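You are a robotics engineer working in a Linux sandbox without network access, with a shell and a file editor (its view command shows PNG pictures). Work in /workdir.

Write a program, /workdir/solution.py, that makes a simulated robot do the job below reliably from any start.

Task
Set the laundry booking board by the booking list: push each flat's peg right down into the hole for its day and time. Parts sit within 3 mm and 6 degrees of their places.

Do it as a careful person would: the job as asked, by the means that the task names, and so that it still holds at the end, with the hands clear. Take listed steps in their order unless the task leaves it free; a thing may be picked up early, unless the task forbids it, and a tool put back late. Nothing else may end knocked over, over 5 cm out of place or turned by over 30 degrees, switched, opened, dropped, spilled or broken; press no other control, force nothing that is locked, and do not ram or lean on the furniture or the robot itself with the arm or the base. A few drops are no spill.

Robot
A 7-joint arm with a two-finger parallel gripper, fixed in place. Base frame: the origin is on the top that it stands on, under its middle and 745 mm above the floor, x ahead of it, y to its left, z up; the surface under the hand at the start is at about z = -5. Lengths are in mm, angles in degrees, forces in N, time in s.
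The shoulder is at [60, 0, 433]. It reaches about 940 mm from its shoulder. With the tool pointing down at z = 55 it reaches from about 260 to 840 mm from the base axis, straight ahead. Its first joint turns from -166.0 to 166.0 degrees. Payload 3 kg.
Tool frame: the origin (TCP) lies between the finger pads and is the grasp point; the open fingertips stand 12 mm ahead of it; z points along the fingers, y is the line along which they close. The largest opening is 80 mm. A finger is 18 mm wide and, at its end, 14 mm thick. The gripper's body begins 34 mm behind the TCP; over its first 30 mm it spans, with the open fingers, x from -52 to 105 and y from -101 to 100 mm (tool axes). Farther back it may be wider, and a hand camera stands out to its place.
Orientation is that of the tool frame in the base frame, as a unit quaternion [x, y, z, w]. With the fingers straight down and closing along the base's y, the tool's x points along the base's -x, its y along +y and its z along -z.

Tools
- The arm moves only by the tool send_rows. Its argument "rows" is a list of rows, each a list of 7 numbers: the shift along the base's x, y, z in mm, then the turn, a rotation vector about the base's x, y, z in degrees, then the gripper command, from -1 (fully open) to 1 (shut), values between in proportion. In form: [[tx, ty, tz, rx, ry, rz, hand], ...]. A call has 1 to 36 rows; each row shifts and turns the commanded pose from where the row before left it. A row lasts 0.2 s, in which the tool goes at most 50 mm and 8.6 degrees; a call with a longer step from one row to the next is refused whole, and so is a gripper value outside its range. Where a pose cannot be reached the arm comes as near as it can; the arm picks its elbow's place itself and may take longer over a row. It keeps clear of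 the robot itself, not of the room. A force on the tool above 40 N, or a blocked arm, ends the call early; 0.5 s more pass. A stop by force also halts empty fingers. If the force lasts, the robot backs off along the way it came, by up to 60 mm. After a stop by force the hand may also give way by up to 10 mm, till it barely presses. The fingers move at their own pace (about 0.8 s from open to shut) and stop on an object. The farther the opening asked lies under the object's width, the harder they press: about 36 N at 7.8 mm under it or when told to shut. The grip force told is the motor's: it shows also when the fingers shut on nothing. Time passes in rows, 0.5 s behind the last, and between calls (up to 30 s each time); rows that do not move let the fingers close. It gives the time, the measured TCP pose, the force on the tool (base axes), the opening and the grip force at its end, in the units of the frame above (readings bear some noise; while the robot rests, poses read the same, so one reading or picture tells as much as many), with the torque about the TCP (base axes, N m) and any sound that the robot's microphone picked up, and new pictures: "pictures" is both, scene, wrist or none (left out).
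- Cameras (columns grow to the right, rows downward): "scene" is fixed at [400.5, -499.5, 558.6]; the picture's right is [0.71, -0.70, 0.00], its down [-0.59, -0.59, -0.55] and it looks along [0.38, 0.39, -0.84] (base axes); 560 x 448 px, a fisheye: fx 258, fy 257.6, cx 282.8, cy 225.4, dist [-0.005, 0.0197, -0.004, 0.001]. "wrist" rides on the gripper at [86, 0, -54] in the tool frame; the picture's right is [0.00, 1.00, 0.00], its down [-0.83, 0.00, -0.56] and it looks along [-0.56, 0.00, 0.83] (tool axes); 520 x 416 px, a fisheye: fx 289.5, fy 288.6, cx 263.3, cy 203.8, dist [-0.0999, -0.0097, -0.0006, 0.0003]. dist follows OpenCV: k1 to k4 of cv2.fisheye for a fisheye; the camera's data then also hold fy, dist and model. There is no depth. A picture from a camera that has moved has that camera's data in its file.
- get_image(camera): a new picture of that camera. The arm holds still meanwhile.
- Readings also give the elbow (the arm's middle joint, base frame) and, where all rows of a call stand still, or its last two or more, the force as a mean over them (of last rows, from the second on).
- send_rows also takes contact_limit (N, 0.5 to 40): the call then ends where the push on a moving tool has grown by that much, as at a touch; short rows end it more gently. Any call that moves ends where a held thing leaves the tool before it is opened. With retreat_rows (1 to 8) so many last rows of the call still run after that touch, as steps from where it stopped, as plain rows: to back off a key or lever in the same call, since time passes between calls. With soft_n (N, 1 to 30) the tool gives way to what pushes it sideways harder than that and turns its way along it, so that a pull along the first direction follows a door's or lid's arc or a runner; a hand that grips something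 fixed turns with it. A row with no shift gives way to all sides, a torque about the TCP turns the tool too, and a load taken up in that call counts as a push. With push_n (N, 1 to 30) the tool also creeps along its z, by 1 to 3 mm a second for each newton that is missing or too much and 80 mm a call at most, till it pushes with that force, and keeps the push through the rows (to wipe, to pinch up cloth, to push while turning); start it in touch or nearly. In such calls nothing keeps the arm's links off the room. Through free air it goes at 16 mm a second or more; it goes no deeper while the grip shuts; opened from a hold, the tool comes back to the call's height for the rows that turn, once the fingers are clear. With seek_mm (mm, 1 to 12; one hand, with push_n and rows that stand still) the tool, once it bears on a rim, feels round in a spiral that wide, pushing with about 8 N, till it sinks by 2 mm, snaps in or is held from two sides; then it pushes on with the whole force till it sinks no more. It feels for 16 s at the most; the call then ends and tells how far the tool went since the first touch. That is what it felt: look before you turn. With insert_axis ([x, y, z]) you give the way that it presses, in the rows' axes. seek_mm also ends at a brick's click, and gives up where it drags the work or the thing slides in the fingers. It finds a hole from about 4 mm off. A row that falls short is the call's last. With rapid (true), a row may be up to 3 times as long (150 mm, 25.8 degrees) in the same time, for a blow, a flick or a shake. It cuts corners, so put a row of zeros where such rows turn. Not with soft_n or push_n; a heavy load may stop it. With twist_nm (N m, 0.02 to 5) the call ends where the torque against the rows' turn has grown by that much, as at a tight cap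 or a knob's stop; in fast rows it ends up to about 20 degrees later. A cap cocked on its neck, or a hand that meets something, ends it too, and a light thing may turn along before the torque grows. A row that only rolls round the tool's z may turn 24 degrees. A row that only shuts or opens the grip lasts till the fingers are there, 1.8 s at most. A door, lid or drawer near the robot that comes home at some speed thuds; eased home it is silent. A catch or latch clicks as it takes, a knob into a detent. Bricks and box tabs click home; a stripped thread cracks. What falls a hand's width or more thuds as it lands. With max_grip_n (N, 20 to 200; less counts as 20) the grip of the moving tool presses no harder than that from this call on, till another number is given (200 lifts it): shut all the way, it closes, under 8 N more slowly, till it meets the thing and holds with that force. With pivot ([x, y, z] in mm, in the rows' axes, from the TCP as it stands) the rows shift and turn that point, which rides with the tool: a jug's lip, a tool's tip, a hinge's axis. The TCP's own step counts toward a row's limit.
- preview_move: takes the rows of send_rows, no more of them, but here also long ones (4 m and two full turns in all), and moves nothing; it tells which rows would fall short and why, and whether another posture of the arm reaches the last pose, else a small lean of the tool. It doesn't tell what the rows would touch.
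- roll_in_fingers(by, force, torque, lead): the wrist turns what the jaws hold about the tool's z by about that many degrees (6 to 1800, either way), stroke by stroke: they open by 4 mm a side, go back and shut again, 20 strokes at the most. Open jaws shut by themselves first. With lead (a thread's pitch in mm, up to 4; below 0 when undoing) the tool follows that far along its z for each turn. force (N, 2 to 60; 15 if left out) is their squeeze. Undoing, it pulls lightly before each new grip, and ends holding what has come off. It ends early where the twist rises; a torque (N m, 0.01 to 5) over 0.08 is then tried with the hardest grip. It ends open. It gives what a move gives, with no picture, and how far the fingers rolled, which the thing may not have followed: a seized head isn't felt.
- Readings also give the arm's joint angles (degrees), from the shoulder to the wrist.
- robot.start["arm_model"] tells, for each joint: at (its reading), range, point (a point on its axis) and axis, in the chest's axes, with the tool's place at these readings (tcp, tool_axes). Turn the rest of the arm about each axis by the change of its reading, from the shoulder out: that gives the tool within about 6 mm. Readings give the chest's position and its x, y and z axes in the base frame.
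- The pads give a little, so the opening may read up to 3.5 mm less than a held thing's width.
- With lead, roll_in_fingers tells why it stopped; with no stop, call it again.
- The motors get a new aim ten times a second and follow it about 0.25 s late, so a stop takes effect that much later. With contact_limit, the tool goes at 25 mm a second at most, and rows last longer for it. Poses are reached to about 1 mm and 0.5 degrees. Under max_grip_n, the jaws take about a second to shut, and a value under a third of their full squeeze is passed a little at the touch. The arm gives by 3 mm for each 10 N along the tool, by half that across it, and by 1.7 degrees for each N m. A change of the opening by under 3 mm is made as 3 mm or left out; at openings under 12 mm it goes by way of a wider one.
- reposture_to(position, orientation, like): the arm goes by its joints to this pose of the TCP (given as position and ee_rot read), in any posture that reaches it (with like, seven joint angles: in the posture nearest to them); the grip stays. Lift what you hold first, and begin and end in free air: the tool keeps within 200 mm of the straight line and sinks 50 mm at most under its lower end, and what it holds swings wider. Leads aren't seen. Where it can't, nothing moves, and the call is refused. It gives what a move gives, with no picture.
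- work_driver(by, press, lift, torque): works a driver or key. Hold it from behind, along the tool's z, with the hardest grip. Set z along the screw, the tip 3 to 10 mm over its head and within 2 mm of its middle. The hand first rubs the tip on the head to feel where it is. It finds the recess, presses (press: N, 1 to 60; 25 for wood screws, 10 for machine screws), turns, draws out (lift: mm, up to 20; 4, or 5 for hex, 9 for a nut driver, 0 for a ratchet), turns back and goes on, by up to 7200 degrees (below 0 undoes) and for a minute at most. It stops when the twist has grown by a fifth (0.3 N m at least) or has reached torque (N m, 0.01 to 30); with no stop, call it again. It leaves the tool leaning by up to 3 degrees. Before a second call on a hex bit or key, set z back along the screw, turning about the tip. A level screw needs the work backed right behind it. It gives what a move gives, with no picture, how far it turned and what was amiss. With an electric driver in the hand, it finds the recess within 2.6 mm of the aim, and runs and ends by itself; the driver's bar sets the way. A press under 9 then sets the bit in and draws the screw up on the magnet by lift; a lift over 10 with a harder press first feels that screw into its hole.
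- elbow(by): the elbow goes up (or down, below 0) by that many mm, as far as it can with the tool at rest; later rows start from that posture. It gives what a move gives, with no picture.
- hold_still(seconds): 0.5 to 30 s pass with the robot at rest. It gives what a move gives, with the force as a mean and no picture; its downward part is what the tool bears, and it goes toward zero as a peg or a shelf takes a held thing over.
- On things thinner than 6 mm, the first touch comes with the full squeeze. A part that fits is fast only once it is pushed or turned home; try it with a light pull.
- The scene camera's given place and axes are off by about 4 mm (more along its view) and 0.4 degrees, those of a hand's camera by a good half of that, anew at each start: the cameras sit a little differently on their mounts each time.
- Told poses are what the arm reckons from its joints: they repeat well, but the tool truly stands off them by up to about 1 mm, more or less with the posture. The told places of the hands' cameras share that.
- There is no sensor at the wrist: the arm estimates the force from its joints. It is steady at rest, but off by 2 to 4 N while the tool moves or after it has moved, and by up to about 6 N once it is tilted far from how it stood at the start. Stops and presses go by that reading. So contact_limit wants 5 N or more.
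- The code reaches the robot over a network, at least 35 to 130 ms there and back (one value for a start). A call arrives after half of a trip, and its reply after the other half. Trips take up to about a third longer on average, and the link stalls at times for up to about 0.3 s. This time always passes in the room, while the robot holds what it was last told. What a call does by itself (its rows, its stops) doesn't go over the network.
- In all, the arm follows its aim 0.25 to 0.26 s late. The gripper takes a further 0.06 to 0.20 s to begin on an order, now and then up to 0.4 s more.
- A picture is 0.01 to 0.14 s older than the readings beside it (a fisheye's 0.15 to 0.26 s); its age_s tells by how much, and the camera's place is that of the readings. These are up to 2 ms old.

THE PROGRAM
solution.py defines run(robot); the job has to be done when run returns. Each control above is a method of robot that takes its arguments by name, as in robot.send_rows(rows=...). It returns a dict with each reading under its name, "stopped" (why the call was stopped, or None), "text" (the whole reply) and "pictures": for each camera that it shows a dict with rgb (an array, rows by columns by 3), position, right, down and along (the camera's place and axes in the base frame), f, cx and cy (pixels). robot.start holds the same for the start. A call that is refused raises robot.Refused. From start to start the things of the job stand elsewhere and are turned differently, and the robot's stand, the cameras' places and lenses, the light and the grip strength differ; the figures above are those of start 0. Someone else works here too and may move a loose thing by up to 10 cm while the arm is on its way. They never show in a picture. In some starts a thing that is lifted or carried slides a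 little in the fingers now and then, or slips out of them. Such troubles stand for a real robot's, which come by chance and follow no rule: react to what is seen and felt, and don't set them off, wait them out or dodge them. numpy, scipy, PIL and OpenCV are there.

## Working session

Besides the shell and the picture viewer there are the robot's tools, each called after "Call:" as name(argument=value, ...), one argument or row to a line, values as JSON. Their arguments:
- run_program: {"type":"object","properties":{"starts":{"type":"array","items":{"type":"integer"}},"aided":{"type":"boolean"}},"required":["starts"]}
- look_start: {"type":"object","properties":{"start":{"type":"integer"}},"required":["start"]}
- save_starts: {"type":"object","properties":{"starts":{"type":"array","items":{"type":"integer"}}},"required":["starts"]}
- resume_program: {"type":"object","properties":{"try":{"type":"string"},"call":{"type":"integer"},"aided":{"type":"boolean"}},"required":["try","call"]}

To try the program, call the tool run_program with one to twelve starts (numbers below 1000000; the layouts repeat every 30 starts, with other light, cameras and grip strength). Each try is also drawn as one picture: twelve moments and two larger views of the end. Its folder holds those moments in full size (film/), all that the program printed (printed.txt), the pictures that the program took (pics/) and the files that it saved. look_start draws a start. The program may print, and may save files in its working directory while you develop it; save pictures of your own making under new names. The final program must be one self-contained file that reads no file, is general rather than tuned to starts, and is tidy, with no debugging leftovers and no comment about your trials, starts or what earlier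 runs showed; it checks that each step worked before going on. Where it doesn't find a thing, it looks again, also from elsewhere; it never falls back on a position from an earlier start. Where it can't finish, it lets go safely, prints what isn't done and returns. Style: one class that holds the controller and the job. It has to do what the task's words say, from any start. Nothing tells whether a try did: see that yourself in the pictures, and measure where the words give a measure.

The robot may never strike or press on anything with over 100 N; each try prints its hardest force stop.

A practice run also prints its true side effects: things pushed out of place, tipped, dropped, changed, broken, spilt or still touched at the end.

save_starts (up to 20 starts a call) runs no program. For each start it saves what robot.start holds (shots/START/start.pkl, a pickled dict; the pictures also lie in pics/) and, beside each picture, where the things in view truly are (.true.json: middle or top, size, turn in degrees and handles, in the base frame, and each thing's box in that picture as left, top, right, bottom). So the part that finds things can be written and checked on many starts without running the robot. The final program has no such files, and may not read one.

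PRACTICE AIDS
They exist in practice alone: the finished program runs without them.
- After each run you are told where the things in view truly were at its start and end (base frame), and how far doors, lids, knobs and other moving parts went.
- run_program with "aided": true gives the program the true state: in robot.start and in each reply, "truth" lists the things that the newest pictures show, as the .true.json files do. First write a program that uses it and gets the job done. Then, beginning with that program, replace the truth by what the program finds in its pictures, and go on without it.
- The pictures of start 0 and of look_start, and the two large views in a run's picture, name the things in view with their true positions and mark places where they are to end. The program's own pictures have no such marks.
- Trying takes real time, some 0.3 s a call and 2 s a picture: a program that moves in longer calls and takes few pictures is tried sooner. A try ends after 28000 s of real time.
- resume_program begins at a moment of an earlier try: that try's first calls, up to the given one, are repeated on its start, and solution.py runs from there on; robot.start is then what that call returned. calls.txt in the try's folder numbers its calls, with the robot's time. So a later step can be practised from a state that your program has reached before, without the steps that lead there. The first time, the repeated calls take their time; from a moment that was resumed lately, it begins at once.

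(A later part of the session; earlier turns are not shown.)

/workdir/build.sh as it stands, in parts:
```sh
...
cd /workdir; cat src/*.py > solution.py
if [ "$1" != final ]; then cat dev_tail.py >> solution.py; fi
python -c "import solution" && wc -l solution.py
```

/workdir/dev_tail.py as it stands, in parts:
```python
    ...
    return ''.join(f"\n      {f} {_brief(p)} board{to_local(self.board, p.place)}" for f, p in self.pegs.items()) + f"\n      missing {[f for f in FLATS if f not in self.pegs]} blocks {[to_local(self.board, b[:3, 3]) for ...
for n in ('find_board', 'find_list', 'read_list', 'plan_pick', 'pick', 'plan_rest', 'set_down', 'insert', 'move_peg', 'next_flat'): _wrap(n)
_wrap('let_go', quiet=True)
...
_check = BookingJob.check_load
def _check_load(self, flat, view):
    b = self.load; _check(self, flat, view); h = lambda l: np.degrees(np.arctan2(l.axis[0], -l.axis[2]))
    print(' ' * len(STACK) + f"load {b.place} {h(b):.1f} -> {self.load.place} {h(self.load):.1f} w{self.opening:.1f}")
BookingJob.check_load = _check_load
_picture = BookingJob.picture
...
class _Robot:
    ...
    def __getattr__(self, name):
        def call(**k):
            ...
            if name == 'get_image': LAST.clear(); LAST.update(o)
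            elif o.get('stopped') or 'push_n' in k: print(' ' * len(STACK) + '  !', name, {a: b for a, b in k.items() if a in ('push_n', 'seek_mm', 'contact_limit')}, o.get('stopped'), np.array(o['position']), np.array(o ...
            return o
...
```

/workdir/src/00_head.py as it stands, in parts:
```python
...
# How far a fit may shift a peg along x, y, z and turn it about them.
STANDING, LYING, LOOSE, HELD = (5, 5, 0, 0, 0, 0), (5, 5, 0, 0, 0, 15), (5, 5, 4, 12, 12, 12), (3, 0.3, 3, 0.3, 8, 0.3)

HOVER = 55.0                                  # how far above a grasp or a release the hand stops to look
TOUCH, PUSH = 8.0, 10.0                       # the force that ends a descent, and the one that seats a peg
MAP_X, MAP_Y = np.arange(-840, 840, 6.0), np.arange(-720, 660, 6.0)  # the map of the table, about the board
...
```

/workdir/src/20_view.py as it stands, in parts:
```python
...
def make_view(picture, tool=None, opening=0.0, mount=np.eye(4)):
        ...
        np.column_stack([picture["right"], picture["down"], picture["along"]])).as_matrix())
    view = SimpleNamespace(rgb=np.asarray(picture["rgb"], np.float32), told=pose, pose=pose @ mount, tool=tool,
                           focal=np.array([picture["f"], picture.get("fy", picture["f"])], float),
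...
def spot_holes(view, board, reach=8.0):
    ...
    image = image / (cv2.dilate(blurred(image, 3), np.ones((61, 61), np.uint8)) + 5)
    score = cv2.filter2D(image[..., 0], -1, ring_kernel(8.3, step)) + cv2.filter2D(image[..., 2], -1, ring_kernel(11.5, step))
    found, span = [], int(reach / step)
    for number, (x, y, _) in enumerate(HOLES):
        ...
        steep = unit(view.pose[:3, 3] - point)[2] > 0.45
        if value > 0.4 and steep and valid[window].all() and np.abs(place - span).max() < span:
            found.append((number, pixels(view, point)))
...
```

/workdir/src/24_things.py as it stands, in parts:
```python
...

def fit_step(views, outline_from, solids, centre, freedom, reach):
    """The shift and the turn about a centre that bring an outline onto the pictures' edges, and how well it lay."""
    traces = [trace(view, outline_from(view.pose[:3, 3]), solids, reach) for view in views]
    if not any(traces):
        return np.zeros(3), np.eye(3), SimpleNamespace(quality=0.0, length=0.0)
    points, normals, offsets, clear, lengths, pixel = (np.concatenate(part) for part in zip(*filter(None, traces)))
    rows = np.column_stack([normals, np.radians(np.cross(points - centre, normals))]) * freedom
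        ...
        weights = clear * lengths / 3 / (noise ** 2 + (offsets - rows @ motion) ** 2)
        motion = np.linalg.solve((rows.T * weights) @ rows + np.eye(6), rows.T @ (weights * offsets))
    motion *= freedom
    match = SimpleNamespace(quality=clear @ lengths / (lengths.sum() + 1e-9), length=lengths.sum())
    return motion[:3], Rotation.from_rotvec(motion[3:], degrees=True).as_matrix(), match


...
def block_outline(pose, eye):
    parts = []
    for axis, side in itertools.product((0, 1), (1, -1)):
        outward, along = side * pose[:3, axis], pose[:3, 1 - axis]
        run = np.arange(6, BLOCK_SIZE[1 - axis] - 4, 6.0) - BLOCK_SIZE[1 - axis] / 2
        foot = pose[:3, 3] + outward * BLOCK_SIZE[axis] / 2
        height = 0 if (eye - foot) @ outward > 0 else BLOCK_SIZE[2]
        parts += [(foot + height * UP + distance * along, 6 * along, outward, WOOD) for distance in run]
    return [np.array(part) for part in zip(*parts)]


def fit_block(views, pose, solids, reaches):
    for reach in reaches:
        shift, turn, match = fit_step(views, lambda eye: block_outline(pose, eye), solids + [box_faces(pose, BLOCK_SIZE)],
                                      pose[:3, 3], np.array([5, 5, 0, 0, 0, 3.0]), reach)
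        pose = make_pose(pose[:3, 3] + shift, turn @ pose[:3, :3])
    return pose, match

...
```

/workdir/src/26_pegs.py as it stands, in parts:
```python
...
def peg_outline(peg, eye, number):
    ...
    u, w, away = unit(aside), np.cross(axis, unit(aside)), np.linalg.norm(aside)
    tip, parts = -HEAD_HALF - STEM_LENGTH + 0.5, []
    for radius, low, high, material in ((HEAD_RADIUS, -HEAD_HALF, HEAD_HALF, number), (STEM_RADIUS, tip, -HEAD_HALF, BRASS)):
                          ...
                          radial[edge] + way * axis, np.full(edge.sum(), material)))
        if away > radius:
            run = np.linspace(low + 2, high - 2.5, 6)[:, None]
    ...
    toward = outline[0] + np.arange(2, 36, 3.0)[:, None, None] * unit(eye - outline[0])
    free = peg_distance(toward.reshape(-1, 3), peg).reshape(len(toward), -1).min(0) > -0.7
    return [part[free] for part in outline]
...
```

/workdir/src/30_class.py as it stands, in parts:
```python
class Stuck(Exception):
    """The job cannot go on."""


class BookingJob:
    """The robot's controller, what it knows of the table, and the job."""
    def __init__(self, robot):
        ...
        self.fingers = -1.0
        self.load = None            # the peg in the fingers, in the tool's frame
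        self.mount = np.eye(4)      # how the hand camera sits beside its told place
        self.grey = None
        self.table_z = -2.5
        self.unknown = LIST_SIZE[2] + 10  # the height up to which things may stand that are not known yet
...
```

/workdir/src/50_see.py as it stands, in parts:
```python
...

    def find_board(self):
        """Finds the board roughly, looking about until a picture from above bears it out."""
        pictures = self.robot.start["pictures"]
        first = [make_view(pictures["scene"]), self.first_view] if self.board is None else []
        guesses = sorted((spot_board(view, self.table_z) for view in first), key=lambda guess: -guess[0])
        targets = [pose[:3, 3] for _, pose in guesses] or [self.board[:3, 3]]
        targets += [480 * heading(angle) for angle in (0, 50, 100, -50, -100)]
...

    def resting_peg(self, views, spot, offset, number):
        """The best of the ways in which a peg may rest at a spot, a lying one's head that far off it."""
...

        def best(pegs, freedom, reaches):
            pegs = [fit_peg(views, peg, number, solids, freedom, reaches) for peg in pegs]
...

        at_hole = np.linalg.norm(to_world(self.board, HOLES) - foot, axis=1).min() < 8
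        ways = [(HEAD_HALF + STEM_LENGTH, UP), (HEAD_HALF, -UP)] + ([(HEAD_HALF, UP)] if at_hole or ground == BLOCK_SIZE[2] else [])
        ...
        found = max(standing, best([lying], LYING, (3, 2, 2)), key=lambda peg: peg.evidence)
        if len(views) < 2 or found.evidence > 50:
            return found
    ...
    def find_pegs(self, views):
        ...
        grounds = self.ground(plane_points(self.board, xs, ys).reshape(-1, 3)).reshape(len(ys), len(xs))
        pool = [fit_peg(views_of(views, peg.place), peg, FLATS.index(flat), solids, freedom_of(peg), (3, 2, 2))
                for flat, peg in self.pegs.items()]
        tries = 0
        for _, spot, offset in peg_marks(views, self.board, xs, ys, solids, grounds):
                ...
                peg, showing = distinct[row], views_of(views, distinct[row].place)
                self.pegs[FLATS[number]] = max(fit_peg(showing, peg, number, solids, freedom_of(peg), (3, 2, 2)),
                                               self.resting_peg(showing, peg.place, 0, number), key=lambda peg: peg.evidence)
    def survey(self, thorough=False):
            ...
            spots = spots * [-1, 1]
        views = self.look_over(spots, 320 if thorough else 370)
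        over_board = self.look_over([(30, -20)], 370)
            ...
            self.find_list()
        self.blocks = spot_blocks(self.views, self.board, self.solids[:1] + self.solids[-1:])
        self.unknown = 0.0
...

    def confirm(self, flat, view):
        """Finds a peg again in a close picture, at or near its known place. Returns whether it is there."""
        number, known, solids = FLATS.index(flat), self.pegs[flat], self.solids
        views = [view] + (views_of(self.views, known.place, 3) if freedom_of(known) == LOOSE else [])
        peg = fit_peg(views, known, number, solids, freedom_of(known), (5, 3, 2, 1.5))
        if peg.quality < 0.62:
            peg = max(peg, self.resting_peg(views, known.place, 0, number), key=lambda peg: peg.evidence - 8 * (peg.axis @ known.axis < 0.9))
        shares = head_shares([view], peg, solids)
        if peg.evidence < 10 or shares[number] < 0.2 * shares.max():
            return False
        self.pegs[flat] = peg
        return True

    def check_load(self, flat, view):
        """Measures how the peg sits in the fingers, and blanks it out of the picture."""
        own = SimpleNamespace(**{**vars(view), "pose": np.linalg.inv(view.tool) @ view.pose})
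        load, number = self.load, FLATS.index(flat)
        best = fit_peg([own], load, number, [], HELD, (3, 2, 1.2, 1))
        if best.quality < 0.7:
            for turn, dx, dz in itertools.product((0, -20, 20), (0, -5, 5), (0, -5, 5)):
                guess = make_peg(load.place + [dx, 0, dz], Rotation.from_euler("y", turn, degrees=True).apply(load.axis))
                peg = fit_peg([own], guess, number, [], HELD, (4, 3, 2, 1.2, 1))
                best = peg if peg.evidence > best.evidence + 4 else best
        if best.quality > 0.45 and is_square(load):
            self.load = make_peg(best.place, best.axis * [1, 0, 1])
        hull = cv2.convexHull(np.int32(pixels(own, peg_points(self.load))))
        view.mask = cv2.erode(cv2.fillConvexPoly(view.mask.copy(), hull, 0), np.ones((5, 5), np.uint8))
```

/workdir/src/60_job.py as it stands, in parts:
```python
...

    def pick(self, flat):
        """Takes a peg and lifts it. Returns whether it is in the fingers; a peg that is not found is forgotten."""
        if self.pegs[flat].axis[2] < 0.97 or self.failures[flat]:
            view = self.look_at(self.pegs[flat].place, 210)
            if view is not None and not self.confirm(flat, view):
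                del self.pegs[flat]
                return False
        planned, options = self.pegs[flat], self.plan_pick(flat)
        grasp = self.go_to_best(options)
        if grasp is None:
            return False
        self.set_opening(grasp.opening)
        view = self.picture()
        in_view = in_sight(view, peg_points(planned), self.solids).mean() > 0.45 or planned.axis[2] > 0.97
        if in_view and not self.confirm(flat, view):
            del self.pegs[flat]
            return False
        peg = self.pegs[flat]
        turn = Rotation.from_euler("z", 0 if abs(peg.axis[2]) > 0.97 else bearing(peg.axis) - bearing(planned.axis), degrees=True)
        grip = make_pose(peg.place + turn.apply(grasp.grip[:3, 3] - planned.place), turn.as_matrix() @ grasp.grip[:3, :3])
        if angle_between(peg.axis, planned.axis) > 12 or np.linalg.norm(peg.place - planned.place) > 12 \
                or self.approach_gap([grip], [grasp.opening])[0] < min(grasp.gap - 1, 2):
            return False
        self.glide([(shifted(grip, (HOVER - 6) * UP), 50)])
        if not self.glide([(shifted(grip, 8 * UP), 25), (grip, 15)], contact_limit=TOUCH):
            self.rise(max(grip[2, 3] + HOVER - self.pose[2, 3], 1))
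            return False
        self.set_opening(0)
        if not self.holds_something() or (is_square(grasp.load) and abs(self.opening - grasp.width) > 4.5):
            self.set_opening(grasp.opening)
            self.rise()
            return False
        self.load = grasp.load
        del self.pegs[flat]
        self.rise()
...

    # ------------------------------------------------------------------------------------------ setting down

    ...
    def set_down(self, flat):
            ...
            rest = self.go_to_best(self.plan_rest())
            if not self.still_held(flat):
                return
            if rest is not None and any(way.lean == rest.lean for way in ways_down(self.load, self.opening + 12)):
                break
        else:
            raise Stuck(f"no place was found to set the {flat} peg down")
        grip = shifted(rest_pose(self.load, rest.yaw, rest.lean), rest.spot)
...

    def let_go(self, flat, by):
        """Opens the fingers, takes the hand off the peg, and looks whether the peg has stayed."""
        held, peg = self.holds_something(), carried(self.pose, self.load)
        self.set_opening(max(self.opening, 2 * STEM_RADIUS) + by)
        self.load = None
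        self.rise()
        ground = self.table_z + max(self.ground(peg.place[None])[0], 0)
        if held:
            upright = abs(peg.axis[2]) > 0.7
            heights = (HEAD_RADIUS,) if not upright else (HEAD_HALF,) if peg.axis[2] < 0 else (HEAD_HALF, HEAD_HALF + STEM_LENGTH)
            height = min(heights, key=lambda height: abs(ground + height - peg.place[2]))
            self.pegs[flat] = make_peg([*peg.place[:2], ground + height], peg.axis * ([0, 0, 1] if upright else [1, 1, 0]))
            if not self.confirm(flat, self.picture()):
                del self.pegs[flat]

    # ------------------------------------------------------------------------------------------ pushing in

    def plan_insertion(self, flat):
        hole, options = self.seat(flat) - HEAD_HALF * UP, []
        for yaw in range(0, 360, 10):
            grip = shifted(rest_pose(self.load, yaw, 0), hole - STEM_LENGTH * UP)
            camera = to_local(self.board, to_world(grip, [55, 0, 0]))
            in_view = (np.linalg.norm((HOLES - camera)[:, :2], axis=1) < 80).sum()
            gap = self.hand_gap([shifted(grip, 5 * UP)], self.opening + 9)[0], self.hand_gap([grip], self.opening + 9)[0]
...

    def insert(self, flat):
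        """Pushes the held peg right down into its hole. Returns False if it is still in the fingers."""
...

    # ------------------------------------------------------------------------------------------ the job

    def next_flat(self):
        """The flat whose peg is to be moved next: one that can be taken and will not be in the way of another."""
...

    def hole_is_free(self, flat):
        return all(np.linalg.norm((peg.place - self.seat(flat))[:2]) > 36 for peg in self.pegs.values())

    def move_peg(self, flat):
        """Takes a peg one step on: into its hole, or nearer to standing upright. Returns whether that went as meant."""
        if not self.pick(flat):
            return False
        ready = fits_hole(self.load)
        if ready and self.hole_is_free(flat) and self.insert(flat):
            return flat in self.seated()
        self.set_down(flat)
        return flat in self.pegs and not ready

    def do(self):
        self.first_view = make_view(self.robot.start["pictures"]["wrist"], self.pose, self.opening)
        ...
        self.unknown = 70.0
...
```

View /workdir/v/s.png

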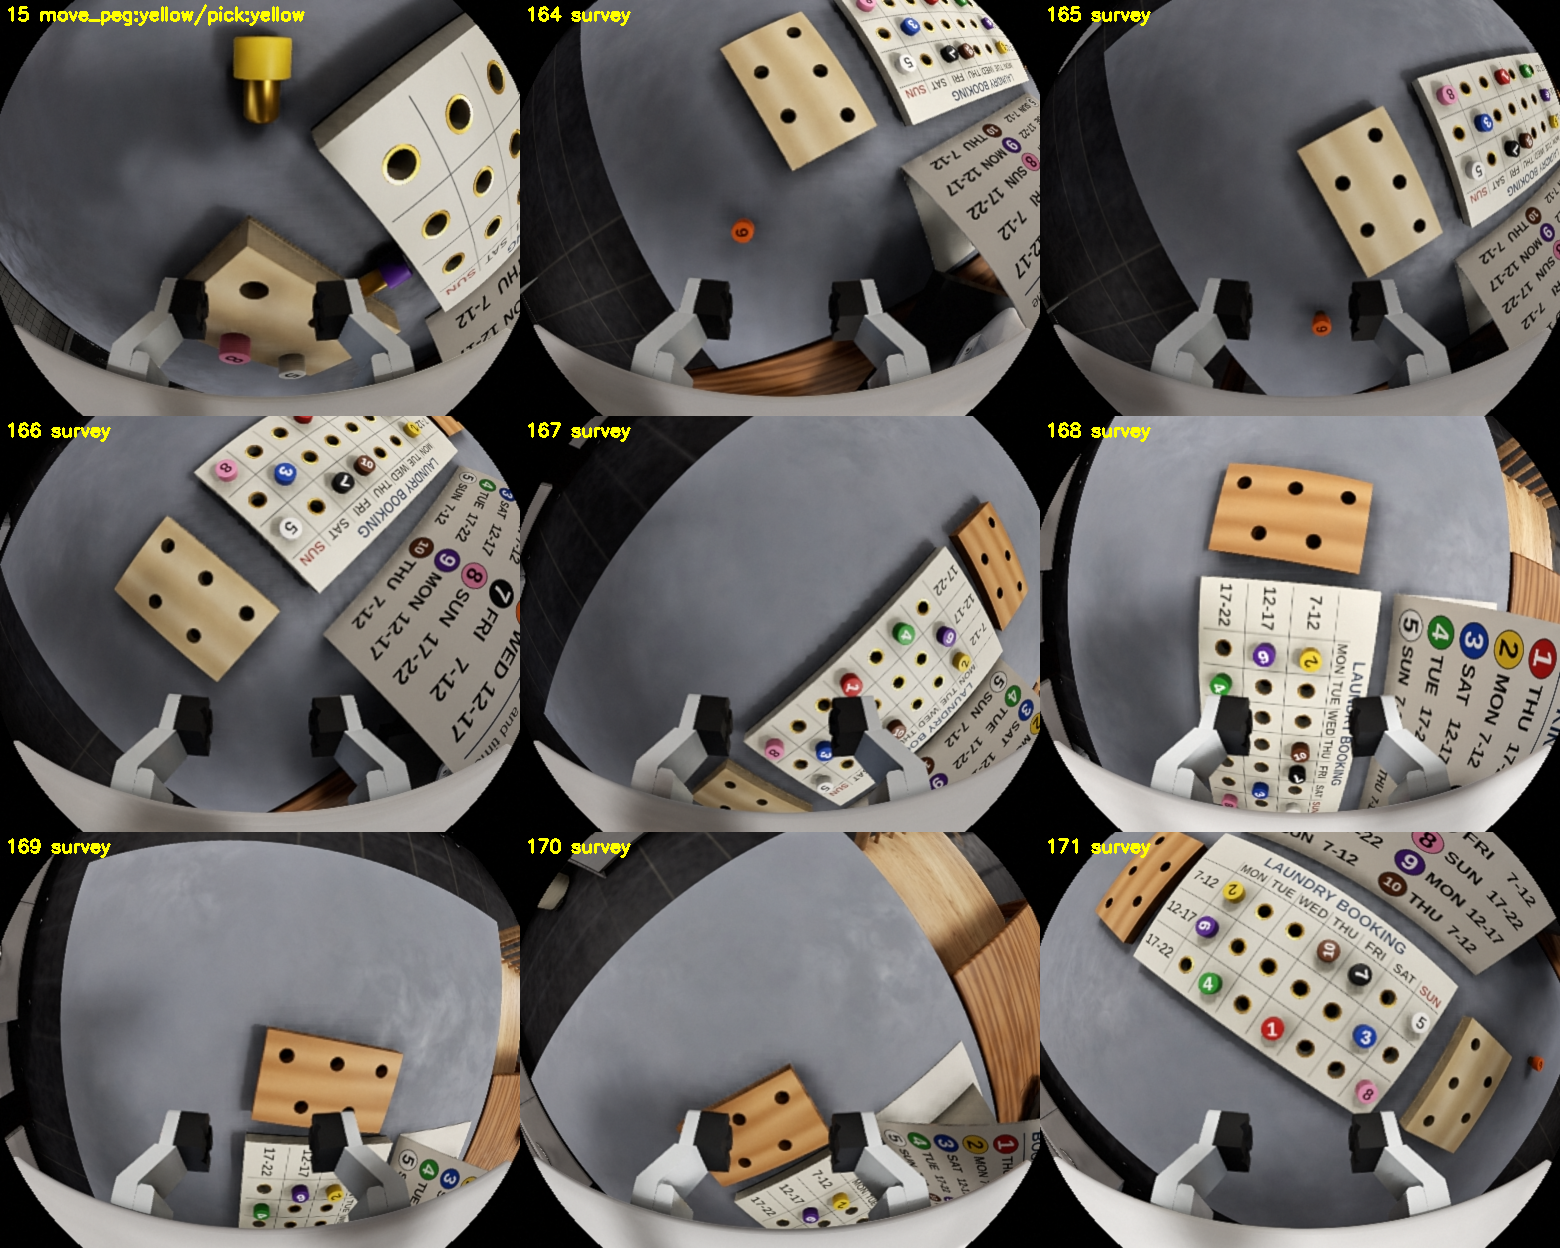

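```bash
cd /workdir && python - <<'E'
import re
def sub(path,a,b,n=1):
    s=open(path).read(); assert s.count(a)>=1,(path,a); open(path,'w').write(s.replace(a,b) if n==0 else s.replace(a,b,n))
# holes
sub('src/20_view.py','''    score = cv2.filter2D(image[..., 0], -1, ring_kernel(8.3, step)) + cv2.filter2D(image[..., 2], -1, ring_kernel(11.5, step))
''','''    bore = cv2.filter2D(image[..., 0], -1, ring_kernel(8.3, step))
    score = bore + cv2.filter2D(image[..., 2], -1, ring_kernel(11.5, step))
''')
sub('src/20_view.py','''        if value > 0.4 and steep''','''        if value > 0.42 and bore[at[1], at[0]] > 0.18 and steep''')
# anchored fit
sub('src/24_things.py','''def fit_step(views, outline_from, solids, centre, freedom, reach):
    """The shift and the turn about a centre that bring an outline onto the pictures' edges, and how well it lay."""
    traces = [trace(view, outline_from(view.pose[:3, 3]), solids, reach) for view in views]
    if not any(traces):
        return np.zeros(3), np.eye(3), SimpleNamespace(quality=0.0, length=0.0)
''','''def fit_step(views, outline_from, solids, centre, freedom, reach, moved):
    """The shift and the turn about a centre that bring an outline onto the pictures' edges, and how well it lay.

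    Together with the motion made before, each of the six is expected to be about as large as its freedom.
    """
    traces = [trace(view, outline_from(view.pose[:3, 3]), solids, reach) for view in views]
    if not any(traces):
        return np.zeros(6), SimpleNamespace(quality=0.0, length=0.0)
''')
sub('src/24_things.py','''rows.T @ (weights * offsets))
    motion *= freedom
    match = SimpleNamespace(quality=clear @ lengths / (lengths.sum() + 1e-9), length=lengths.sum())
    return motion[:3], Rotation.from_rotvec(motion[3:], degrees=True).as_matrix(), match
''','''rows.T @ (weights * offsets) - moved / (freedom + 1e-9))
    return motion * freedom, SimpleNamespace(quality=clear @ lengths / (lengths.sum() + 1e-9), length=lengths.sum())
''')
sub('src/24_things.py','''        shift, turn, match = fit_step(views, lambda eye: block_outline(pose, eye), solids + [box_faces(pose, BLOCK_SIZE)],
                                      pose[:3, 3], np.array([5, 5, 0, 0, 0, 3.0]), reach)
        pose = make_pose(pose[:3, 3] + shift, turn @ pose[:3, :3])
''','''        motion, match = fit_step(views, lambda eye: block_outline(pose, eye), solids + [box_faces(pose, BLOCK_SIZE)],
                                 pose[:3, 3], np.array([5, 5, 0, 0, 0, 3.0]), reach, np.zeros(6))
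        pose = make_pose(pose[:3, 3] + motion[:3], nudge(motion)[:3, :3] @ pose[:3, :3])
''')
sub('src/26_pegs.py','''    for reach in reaches:
        shift, turn, match = fit_step(views, lambda eye: peg_outline(peg, eye, number), solids, peg.place, np.array(freedom), reach)
        peg = make_peg(peg.place + shift, turn @ peg.axis)
''','''    moved = np.zeros(6)
    for reach in reaches:
        motion, match = fit_step(views, lambda eye: peg_outline(peg, eye, number), solids, peg.place, np.array(freedom), reach, moved)
        peg, moved = make_peg(peg.place + motion[:3], nudge(motion)[:3, :3] @ peg.axis), moved + motion
''')
s=open('src/26_pegs.py').read()
a=s.index('    tip, parts = -HEAD_HALF'); b=s.index('        if away > radius:')
s=s[:a]+'''    parts = []
    for radius, low, high, fillet, material in ((HEAD_RADIUS, -HEAD_HALF, HEAD_HALF, 1.2, number),
                                                (STEM_RADIUS, -HEAD_HALF - STEM_LENGTH, -HEAD_HALF, 2.5, BRASS)):
        count = int(2 * radius)
        angles = (np.arange(count)[:, None] + 0.5) * 2 * np.pi / count
        radial, round_it = np.cos(angles) * u + np.sin(angles) * w, np.cos(angles) * w - np.sin(angles) * u
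        facing = away * np.cos(angles[:, 0]) > radius
        for end, way in ((low, -1), (high, 1))[:1 if material == BRASS else 2]:
            edge = facing != (way * (height - end) > 0)
            core = peg.place + (end - way * fillet) * axis + (radius - fillet) * radial[edge]
            normals = unit(np.cross(round_it[edge], core - eye))
            normals *= np.sign((normals * (radial[edge] + way * axis)).sum(1))[:, None]
            parts.append((core + fillet * normals, round_it[edge] * 2 * np.pi * radius / count, normals, np.full(edge.sum(), material)))
'''+s[b:]
s=s.replace(".min(0) > -0.7",".min(0) > -1.2")
open('src/26_pegs.py','w').write(s)
E
cat t13.py
```

```text
from lab import *; import time,sys
import solution as S
sel=eval(sys.argv[1]) if len(sys.argv)>1 else None
out={}
for d in alldata():
    if sel and d.s not in sel: continue
    j=S.BookingJob(SimpleNamespace(start={'position':[400,0,300],'ee_rot':[0,1,0,0],'joint angles':[0,10,0,120,0,50,0],'width':40},Refused=Exception))
    off=d.board[:3,3]-tpose(d.T['booking board'])[:3,3]
    j.board=d.board; j.list=shifted(d.list,off); j.table_z=d.board[2,3]; j.unknown=0; g=table_colour(d.views[0],d.board); t=time.time()
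    V=[add_materials(v,g) for v in d.views if v.tag in('survey','board0')]
    j.blocks=spot_blocks(V,j.board,j.solids); j.map_table(V); j.find_pegs(V); o=[]
    for f in FLATS:
        p=j.pegs.get(f); tp=d.pegs[f]
        if p is None: o.append(f+' MISSING'); continue
        e=np.linalg.norm(p.place-tp.place-off); a=angle_between(p.axis,tp.axis)
        o.append(f"{f[:3]}{f'!!!e{e:.1f}a{a:.0f}' if e>2.5 or a>8 else ''} {p.evidence:.0f}")
    print(d.s,round(time.time()-t),' '.join(o),flush=True)
    out[d.s]={k:v for k,v in vars(j).items() if k not in('robot',)}
pickle.dump(out,open('v/jobs.pkl','wb'))
```

```bash
cd /workdir && python - <<'E'
def sub(path,a,b):
    s=open(path).read(); assert s.count(a)==1,(path,a,s.count(a)); open(path,'w').write(s.replace(a,b))
def between(path,a,b,new):
    s=open(path).read(); i=s.index(a); k=s.index(b,i) if b else len(s); open(path,'w').write(s[:i]+new+s[k:])
sub('src/00_head.py','''STANDING, LYING, LOOSE, HELD = (5, 5, 0, 0, 0, 0), (5, 5, 0, 0, 0, 15), (5, 5, 4, 12, 12, 12), (3, 0.3, 3, 0.3, 8, 0.3)
''','''STANDING, LYING, LOOSE, IN_HOLE = (5, 5, 0, 0, 0, 0), (5, 5, 0, 0, 0, 15), (5, 5, 4, 12, 12, 12), (0.4, 0.4, 0, 0, 0, 0)
GRASPED, CARRIED, SLIPPED = (1, 1, 0.2, 0, 0, 0), (0.2, 1, 1, 0, 0, 0), (3, 1, 3, 0, 6, 0)  # in the tool's frame
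''')
sub('src/30_class.py','''class Stuck(Exception):
    """The job cannot go on."""


''','')
sub('src/30_class.py','''        self.load = None            # the peg in the fingers, in the tool's frame
''','''        self.load = None            # the peg in the fingers, in the tool's frame
        self.grasp = None           # how and where it was taken
        self.in_doubt = True        # whether something on the table is not where it was thought to be
''')
p='src/50_see.py'
s=open(p).read().replace('Stuck(','RuntimeError('); open(p,'w').write(s)
sub(p,'''        pictures = self.robot.start["pictures"]
        first = [make_view(pictures["scene"]), self.first_view] if self.board is None else []
        guesses = sorted((spot_board(view, self.table_z) for view in first), key=lambda guess: -guess[0])
''','''        guesses = sorted((spot_board(view, self.table_z) for view in views), key=lambda guess: -guess[0])
''')
sub(p,'def find_board(self):','def find_board(self, views=()):')
between(p,'    def resting_peg','        def best(','''    def hole_at(self, place):
        """The number of the board's hole over which a place lies, or None."""
        offsets = np.linalg.norm((to_world(self.board, HOLES) - place)[:, :2], axis=1)
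        return offsets.argmin() if offsets.min() < 8 else None

    def peg_in_hole(self, views, hole, number):
        """A peg that is right down in a hole of the board; that the hole does not show speaks for it."""
        peg = make_peg(to_world(self.board, HOLES[hole] + HEAD_HALF * UP), UP)
        peg = fit_peg(views, peg, number, self.solids, IN_HOLE, (2, 1.5))
        peg.evidence += -40 if any(hole in spot_holes(view, self.board, 3)[0] for view in views) else 20
        return peg

    def refit(self, views, peg, number, reaches):
        """A peg that rests as it is known to, brought onto the pictures."""
        hole = self.hole_at(peg.place)
        if hole is not None and peg.axis[2] > 0.99 and peg.place[2] < self.table_z + BOARD_SIZE[2] + 2 * HEAD_HALF:
            return self.peg_in_hole(views, hole, number)
        return fit_peg(views, peg, number, self.solids, freedom_of(peg), reaches)

    def resting_peg(self, views, spot, offset, number):
        """The best of the ways in which a peg may rest at a spot, a lying one's head that far off it."""
        solids, ground, hole = self.solids, max(self.ground(spot[None])[0], 0), self.hole_at(spot)
        foot = spot * [1, 1, 0] + (self.table_z + ground) * UP

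''')
between(p,'        at_hole = np','        if len(views) < 2','''        ways = [(HEAD_HALF + STEM_LENGTH, UP), (HEAD_HALF, -UP)] + ([(HEAD_HALF, UP)] if ground == BLOCK_SIZE[2] else [])
        standing = best([make_peg(foot + height * UP, axis) for height, axis in ways], STANDING, (6, 4, 2, 2))
        lying = best([make_peg(foot + HEAD_RADIUS * UP + offset * heading(yaw), heading(yaw))
                      for yaw in range(0, 360, 30)], LYING, (5, 3))
        pegs = [standing, best([lying], LYING, (3, 2, 2))] + ([] if hole is None else [self.peg_in_hole(views, hole, number)])
        found = max(pegs, key=lambda peg: peg.evidence)
''')
sub(p,'''        pool = [fit_peg(views_of(views, peg.place), peg, FLATS.index(flat), solids, freedom_of(peg), (3, 2, 2))
                for flat, peg in self.pegs.items()]
''','''        pool = [self.refit(views_of(views, peg.place), peg, FLATS.index(flat), (3, 2, 2)) for flat, peg in self.pegs.items()]
''')
sub(p,'''max(fit_peg(showing, peg, number, solids, freedom_of(peg), (3, 2, 2)),''','''max(self.refit(showing, peg, number, (3, 2, 2)),''')
between(p,'        views = self.look_over(spots, 320','        self.blocks = spot_blocks','''        self.views = self.look_over(spots, 320 if thorough else 370) + self.look_over([(30, -20)], 370)
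        board, _, count = fit_board(views_of(self.views, self.board[:3, 3]), self.board, self.mount, 5)
        if count < 14 or np.abs(to_local(board, to_world(self.board, HOLES)) - HOLES).max() > 2:
            seated = self.seated()
            self.views += [self.find_board()] + self.look_over([(-40, -20), (100, -20)], 260)
            for reach in (6, 3):
                self.board = fit_board(self.views[-3:], self.board, self.mount, reach)[0]
            self.pegs.update({flat: make_peg(self.seat(flat), UP) for flat in seated})
        if sum(len(spot_discs(view, self.list, 4)[0]) for view in self.views) < 10:
            self.find_list()
''')
between(p,'    def confirm',None,'''    def confirm(self, flat, view):
        """Finds a peg again in a close picture, at or near its known place; one that is not there is forgotten."""
        number, known = FLATS.index(flat), self.pegs.pop(flat)
        views = [view] + (views_of(self.views, known.place, 3) if freedom_of(known) == LOOSE else [])
        peg = self.refit(views, known, number, (5, 3, 2, 1.5))
        if peg.quality < 0.62:
            peg = max(peg, self.resting_peg(views, known.place, 0, number),
                      key=lambda peg: peg.evidence - 8 * (peg.axis @ known.axis < 0.9))
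        shares = head_shares([view], peg, self.solids)
        if peg.evidence < 10 or shares[number] < 0.2 * shares.max():
            self.in_doubt = True
            return False
        self.pegs[flat] = peg
        return True

    def check_load(self, flat, freedom):
        """Measures how the peg sits in the fingers. Returns the picture with the peg blanked out; None if it is gone."""
        if not self.holds_something():
            self.load, self.in_doubt = None, True
            return None
        view, load, number = self.picture(), self.load, FLATS.index(flat)
        own = SimpleNamespace(**{**vars(view), "pose": np.linalg.inv(self.pose) @ view.pose, "mask": np.ones_like(view.mask)})
        best = fit_peg([own], load, number, [], freedom, (2.5, 1.5, 1, 1))
        if best.quality < 0.5 or abs(best.place[0] - load.place[0]) > 2.5:
            best.evidence += 4 if best.quality < 0.5 else -4
            for turn, dx, dz in itertools.product((0, -18, 18), (0, -5, 5), (0, -5, 5)):
                guess = make_peg(load.place + [dx, 0, dz], Rotation.from_euler("y", turn, degrees=True).apply(load.axis))
                peg = fit_peg([own], guess, number, [], SLIPPED, (4, 3, 2, 1.2, 1, 1))
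                best = peg if peg.evidence > best.evidence + 1 else best
        if best.quality > 0.4 and is_square(load):
            self.load = best
        hull = cv2.convexHull(np.int32(pixels(own, peg_points(self.load))))
        view.mask = cv2.erode(cv2.fillConvexPoly(view.mask, hull, 0), np.ones((5, 5), np.uint8))
        return view

''')
sub('src/20_view.py','pose=pose @ mount, tool=tool,','pose=pose @ mount,')
p='src/60_job.py'
between(p,'    def pick(self','    # ------------------------------------------------------------------------------------------ setting down','''    def pick(self, flat):
        """Takes a peg and lifts it. Returns whether it is in the fingers."""
        if self.pegs[flat].axis[2] < 0.97 or self.failures[flat]:
            view = self.look_at(self.pegs[flat].place, 210)
            if view is not None and not self.confirm(flat, view):
                return False
        planned, grasp = self.pegs[flat], self.go_to_best(self.plan_pick(flat))
        if grasp is None:
            return False
        self.set_opening(grasp.opening)
        view = self.picture()
        in_view = in_sight(view, peg_points(planned), self.solids).mean() > 0.45 or planned.axis[2] > 0.97
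        if in_view and not self.confirm(flat, view):
            return False
        peg = self.pegs[flat]
        turn = flat_pose(0, 0, 0, 0 if abs(peg.axis[2]) > 0.97 else bearing(peg.axis) - bearing(planned.axis))
        grip = shifted(turn @ shifted(grasp.grip, -planned.place), peg.place)
        if angle_between(peg.axis, planned.axis) > 12 or np.linalg.norm(peg.place - planned.place) > 12 \\
                or self.approach_gap([grip], [grasp.opening])[0] < min(grasp.gap - 1, 2):
            return False
        self.glide([(shifted(grip, (HOVER - 6) * UP), 50)])
        if self.glide([(shifted(grip, 8 * UP), 25), (grip, 15)], contact_limit=TOUCH):
            self.set_opening(0)
            if self.holds_something() and (not is_square(grasp.load) or abs(self.opening - grasp.width) < 4.5):
                self.load, self.grasp = grasp.load, grasp
                del self.pegs[flat]
                self.rise()
                return self.check_load(flat, GRASPED) is not None
            self.set_opening(grasp.opening)
        self.rise(max(grip[2, 3] + HOVER - self.pose[2, 3], 1))
        self.in_doubt = True
        return False

''')
sub(p,'''            if not self.still_held(flat):
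                return
''','''            if self.check_load(flat, CARRIED) is None:
                return
''')
sub(p,'Stuck(f"no place','RuntimeError(f"no place')
between(p,'    def let_go','    # ------------------------------------------------------------------------------------------ pushing in','''    def let_go(self, flat, by):
        """Opens the fingers, takes the hand off the peg, and looks whether the peg has stayed."""
        peg = carried(self.pose, self.load)
        self.set_opening(max(self.opening, self.grasp.width) + by)
        self.load = None
        self.rise()
        ground, upright = self.table_z + max(self.ground(peg.place[None])[0], 0), abs(peg.axis[2]) > 0.7
        if upright:
            height = HEAD_HALF if peg.axis[2] < 0 or self.hole_at(peg.place) is not None else HEAD_HALF + STEM_LENGTH
            self.pegs[flat] = make_peg([*peg.place[:2], ground + height], peg.axis * UP)
        else:
            self.pegs[flat] = make_peg([*peg.place[:2], ground + HEAD_RADIUS], peg.axis * [1, 1, 0])
        self.confirm(flat, self.picture())

    def leave_safely(self):
        """Puts a peg that is still held back where it was taken, and takes the hand up."""
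        if self.load is not None and self.holds_something():
            self.go_to_best([self.grasp])
            self.glide([(shifted(self.pose, (self.grasp.grip[2, 3] - self.pose[2, 3]) * UP), 20)], contact_limit=TOUCH)
            self.set_opening(self.opening + 9)
        self.rise(max(self.table_z + 130 - self.pose[2, 3], 1))

''')
between(p,'    def insert(self','    # ------------------------------------------------------------------------------------------ the job','''    def push_home(self):
        """Presses the held peg down, feeling for the hole if it bears on the rim. Returns whether it went in."""
        for _ in range(4):
            before = self.depth()
            feel = {"seek_mm": 5} if before < 4 else {}
            self.state = self.robot.send_rows(rows=[[0, 0, 0, 0, 0, 0, self.fingers]] * 8, push_n=PUSH,
                                              insert_axis=[0, 0, -1], **feel)
            if not self.holds_something() or self.depth() < before + 1 or self.depth() > STEM_LENGTH:
                break
        return self.depth() > STEM_LENGTH / 2

    def insert(self, flat):
        """Pushes the held peg right down into its hole and lets go. Where that fails, the peg may still be held."""
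        for _ in range(3):
            above = self.go_to_best(self.plan_insertion(flat)) if fits_hole(self.load) else None
            view = self.check_load(flat, CARRIED)
            if view is None or above is None or not fits_hole(self.load):
                return
            board, _, count = fit_board([view], self.board, self.mount, 5)
            hole = to_world(board, HOLES[self.holes[flat]])
            if count < 2 or (in_sight(view, circle(hole, UP, 14, 12), []).all()
                             and self.holes[flat] not in spot_holes(view, board, 3)[0]):
                self.in_doubt = True
                return
            entry = shifted(rest_pose(self.load, above.yaw, 0), hole)
            self.glide([(shifted(entry, 24 * UP), 50)])
            self.glide([(shifted(entry, 2 * UP), 25), (shifted(entry, -5 * UP), 8),
                        (shifted(entry, (2 - STEM_LENGTH) * UP), 20)], contact_limit=TOUCH)
            if not self.holds_something() or (self.depth() > -4 and self.push_home()):
                self.let_go(flat, 9)
                return
            self.rise(self.depth() + 35)
        self.in_doubt = True

''')
between(p,'    def next_flat',None,'''    def hole_is_free(self, flat):
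        return all(np.linalg.norm((peg.place - self.seat(flat))[:2]) > 36 for other, peg in self.pegs.items() if other != flat)

    def next_flat(self):
        """The flat whose peg is to be moved next: one that can be taken and will not be in the way of another."""
        waiting = [flat for flat in self.pegs if flat not in self.seated() and self.failures[flat] < MOST_FAILURES]
        fallen = [flat for flat in waiting if self.pegs[flat].axis[2] < 0.97]

        def lateness(flat):
            hinders = any(np.linalg.norm(self.pegs[other].place - self.seat(flat)) < 130 for other in fallen if other != flat)
            return (self.failures[flat] + 2 * (not self.hole_is_free(flat)) + 0.5 * hinders + 0.25 * (flat in fallen)
                    + 1e-4 * np.linalg.norm(self.pegs[flat].place - self.pose[:3, 3]))

        return next((flat for flat in sorted(waiting, key=lateness) if self.plan_pick(flat)), None)

    def bring_home(self, flat):
        """Turns a peg upright step by step and pushes it into its hole. Returns whether it is there."""
        for _ in range(5):
            if not self.pick(flat):
                return False
            ready = fits_hole(self.load)
            if ready and self.hole_is_free(flat):
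                self.insert(flat)
            if self.load is not None:
                self.set_down(flat)
            if ready or self.in_doubt:
                break
        return flat in self.seated()

    def get_ready(self):
        """Finds the board and the list, measures the board, and reads the list."""
        pictures = self.state["pictures"]
        views = [make_view(pictures["scene"]), make_view(pictures["wrist"], self.pose, self.opening)]
        self.rise(max(370 - self.pose[2, 3], 1))
        overview = self.find_board(views)
        list_view = self.find_list()
        self.unknown = 70.0
        self.read_list(list_view, self.calibrate([overview, list_view]))
        self.grey = table_colour(overview, self.board)

    def set_board(self):
        """Moves pegs until a look over the whole table shows nothing more that can be done."""
        fruitless, just_looked = 0, False
        for _ in range(120):
            if self.in_doubt:
                self.survey(thorough=fruitless > 0)
                fruitless = 0 if len(self.pegs) == len(FLATS) else fruitless + 1
                self.in_doubt, just_looked = fruitless % 3 != 0, True
                continue
            flat = self.next_flat()
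            if flat is None and just_looked:
                return
            self.in_doubt, just_looked = flat is None, False
            if flat is not None and not self.bring_home(flat):
                self.failures[flat] += 1

    def run(self):
        try:
            self.get_ready()
            self.set_board()
        except (RuntimeError, self.robot.Refused) as trouble:
            print("Stopped:", trouble)
        self.leave_safely()
        left = [flat for flat in FLATS if flat not in self.seated()]
        print("Not done: these pegs are not in their holes: " + ", ".join(left) if left else "The board is set by the list.")


def run(robot):
    BookingJob(robot).run()
''')
sub('src/00_head.py','TOUCH, PUSH =','MOST_FAILURES = 8                             # for one peg, before it is given up\nTOUCH, PUSH =')
# dev tail
p='dev_tail.py'
sub(p,"for n in ('find_board', 'find_list', 'read_list', 'plan_pick', 'pick', 'plan_rest', 'set_down', 'insert', 'move_peg', 'next_flat'): _wrap(n)","for n in ('find_board', 'find_list', 'read_list', 'pick', 'bring_home'): _wrap(n)\nfor n in ('set_down', 'insert'): _wrap(n, quiet=True)\n_wrap('push_home', lambda s, r: f'depth {s.depth():.1f}')\n_gb = BookingJob.go_to_best\ndef _go(self, options):\n    r = _gb(self, options)\n    if r is None or hasattr(r, 'grip'): print(' ' * len(STACK) + 'go', len(options), _brief(r), f'hang {hang_of(r.load):.0f}' if hasattr(r, 'load') else '')\n    return r\nBookingJob.go_to_best = _go")
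between(p,'def _check_load','BookingJob.check_load = ','''def _check_load(self, flat, freedom):
    b = self.load; r = _check(self, flat, freedom); h = hang_of; l = self.load
    print(' ' * len(STACK) + f"p{len(LOG)} load {b.place} {h(b):.1f} -> " + ('LOST' if l is None else f"{l.place} {h(l):.1f} q{getattr(l, 'quality', 0):.2f}") + f" w{self.opening:.1f}")
    return r
''')
sub(p,"o.get('stopped'), np.array","str(o.get('stopped'))[:60], np.array")
sub(p,"elif o.get('stopped') or 'push_n' in k:","elif o.get('stopped') or o.get('sound'):")
E
./build.sh && python t13.py
```

```text
1731 solution.py
1 18 red 67 yel 83 blu 70 gre 60 whi 46 ora 74 bla 57 pin 57 pur 66 bro 77
3 27 red 38 yel 59 blu 60 gre 68 whi 39 ora 64 bla 61 pin 54 pur 68 bro 57
4 25 red 65 yel 67 blu 63 gre 72 whi 57 ora 67 bla 68 pin 53 pur 67 bro 43
9 26 red 70 yel 72 blu 70 gre 68 whi 40 ora 45 bla 69 pin 48 pur 61 bro 66
10 32 red 35 yel 62 blu 61 gre 51 whi 44 ora 62 bla 35 pin 56 pur 70 bro 48
16 27 red 65 yel 65 blu 70 gre 49 whi 49 ora 55 bla 52 pin 49 pur 68 bro!!!e1.1a9 53
18 20 red 73 yel 68 blu 73 gre 71 whi 62 ora 70 bla 55 pin 59 pur 72 bro 62
20 18 red 61 yel 55 blu 37 gre 63 whi 41 ora 53 bla 53 pin 65 pur 64 bro 35
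21 27 red 68 yel 67 blu 71 gre 69 whi 38 ora 57 bla 63 pin 56 pur 69 bro 52
22 25 red 61 yel 63 blu 69 gre 63 whi 41 ora 39 bla 70 pin 43 pur 59 bro 54
25 19 red 71 yel 70 blu 73 gre 73 whi 57 ora 66 bla 70 pin 53 pur 63 bro 58
26 24 red 63 yel 69 blu 68 gre 63 whi 20 ora 61 bla 64 pin 40 pur 66 bro 55
27 19 red 74 yel 58 blu 50 gre 68 whi 49 ora 65 bla!!!e2.6a0 31 pin 64 pur 70 bro 54
29 19 red 49 yel 70 blu 71 gre 63 whi 50 ora 76 bla 45 pin 59 pur 70 bro 61
```

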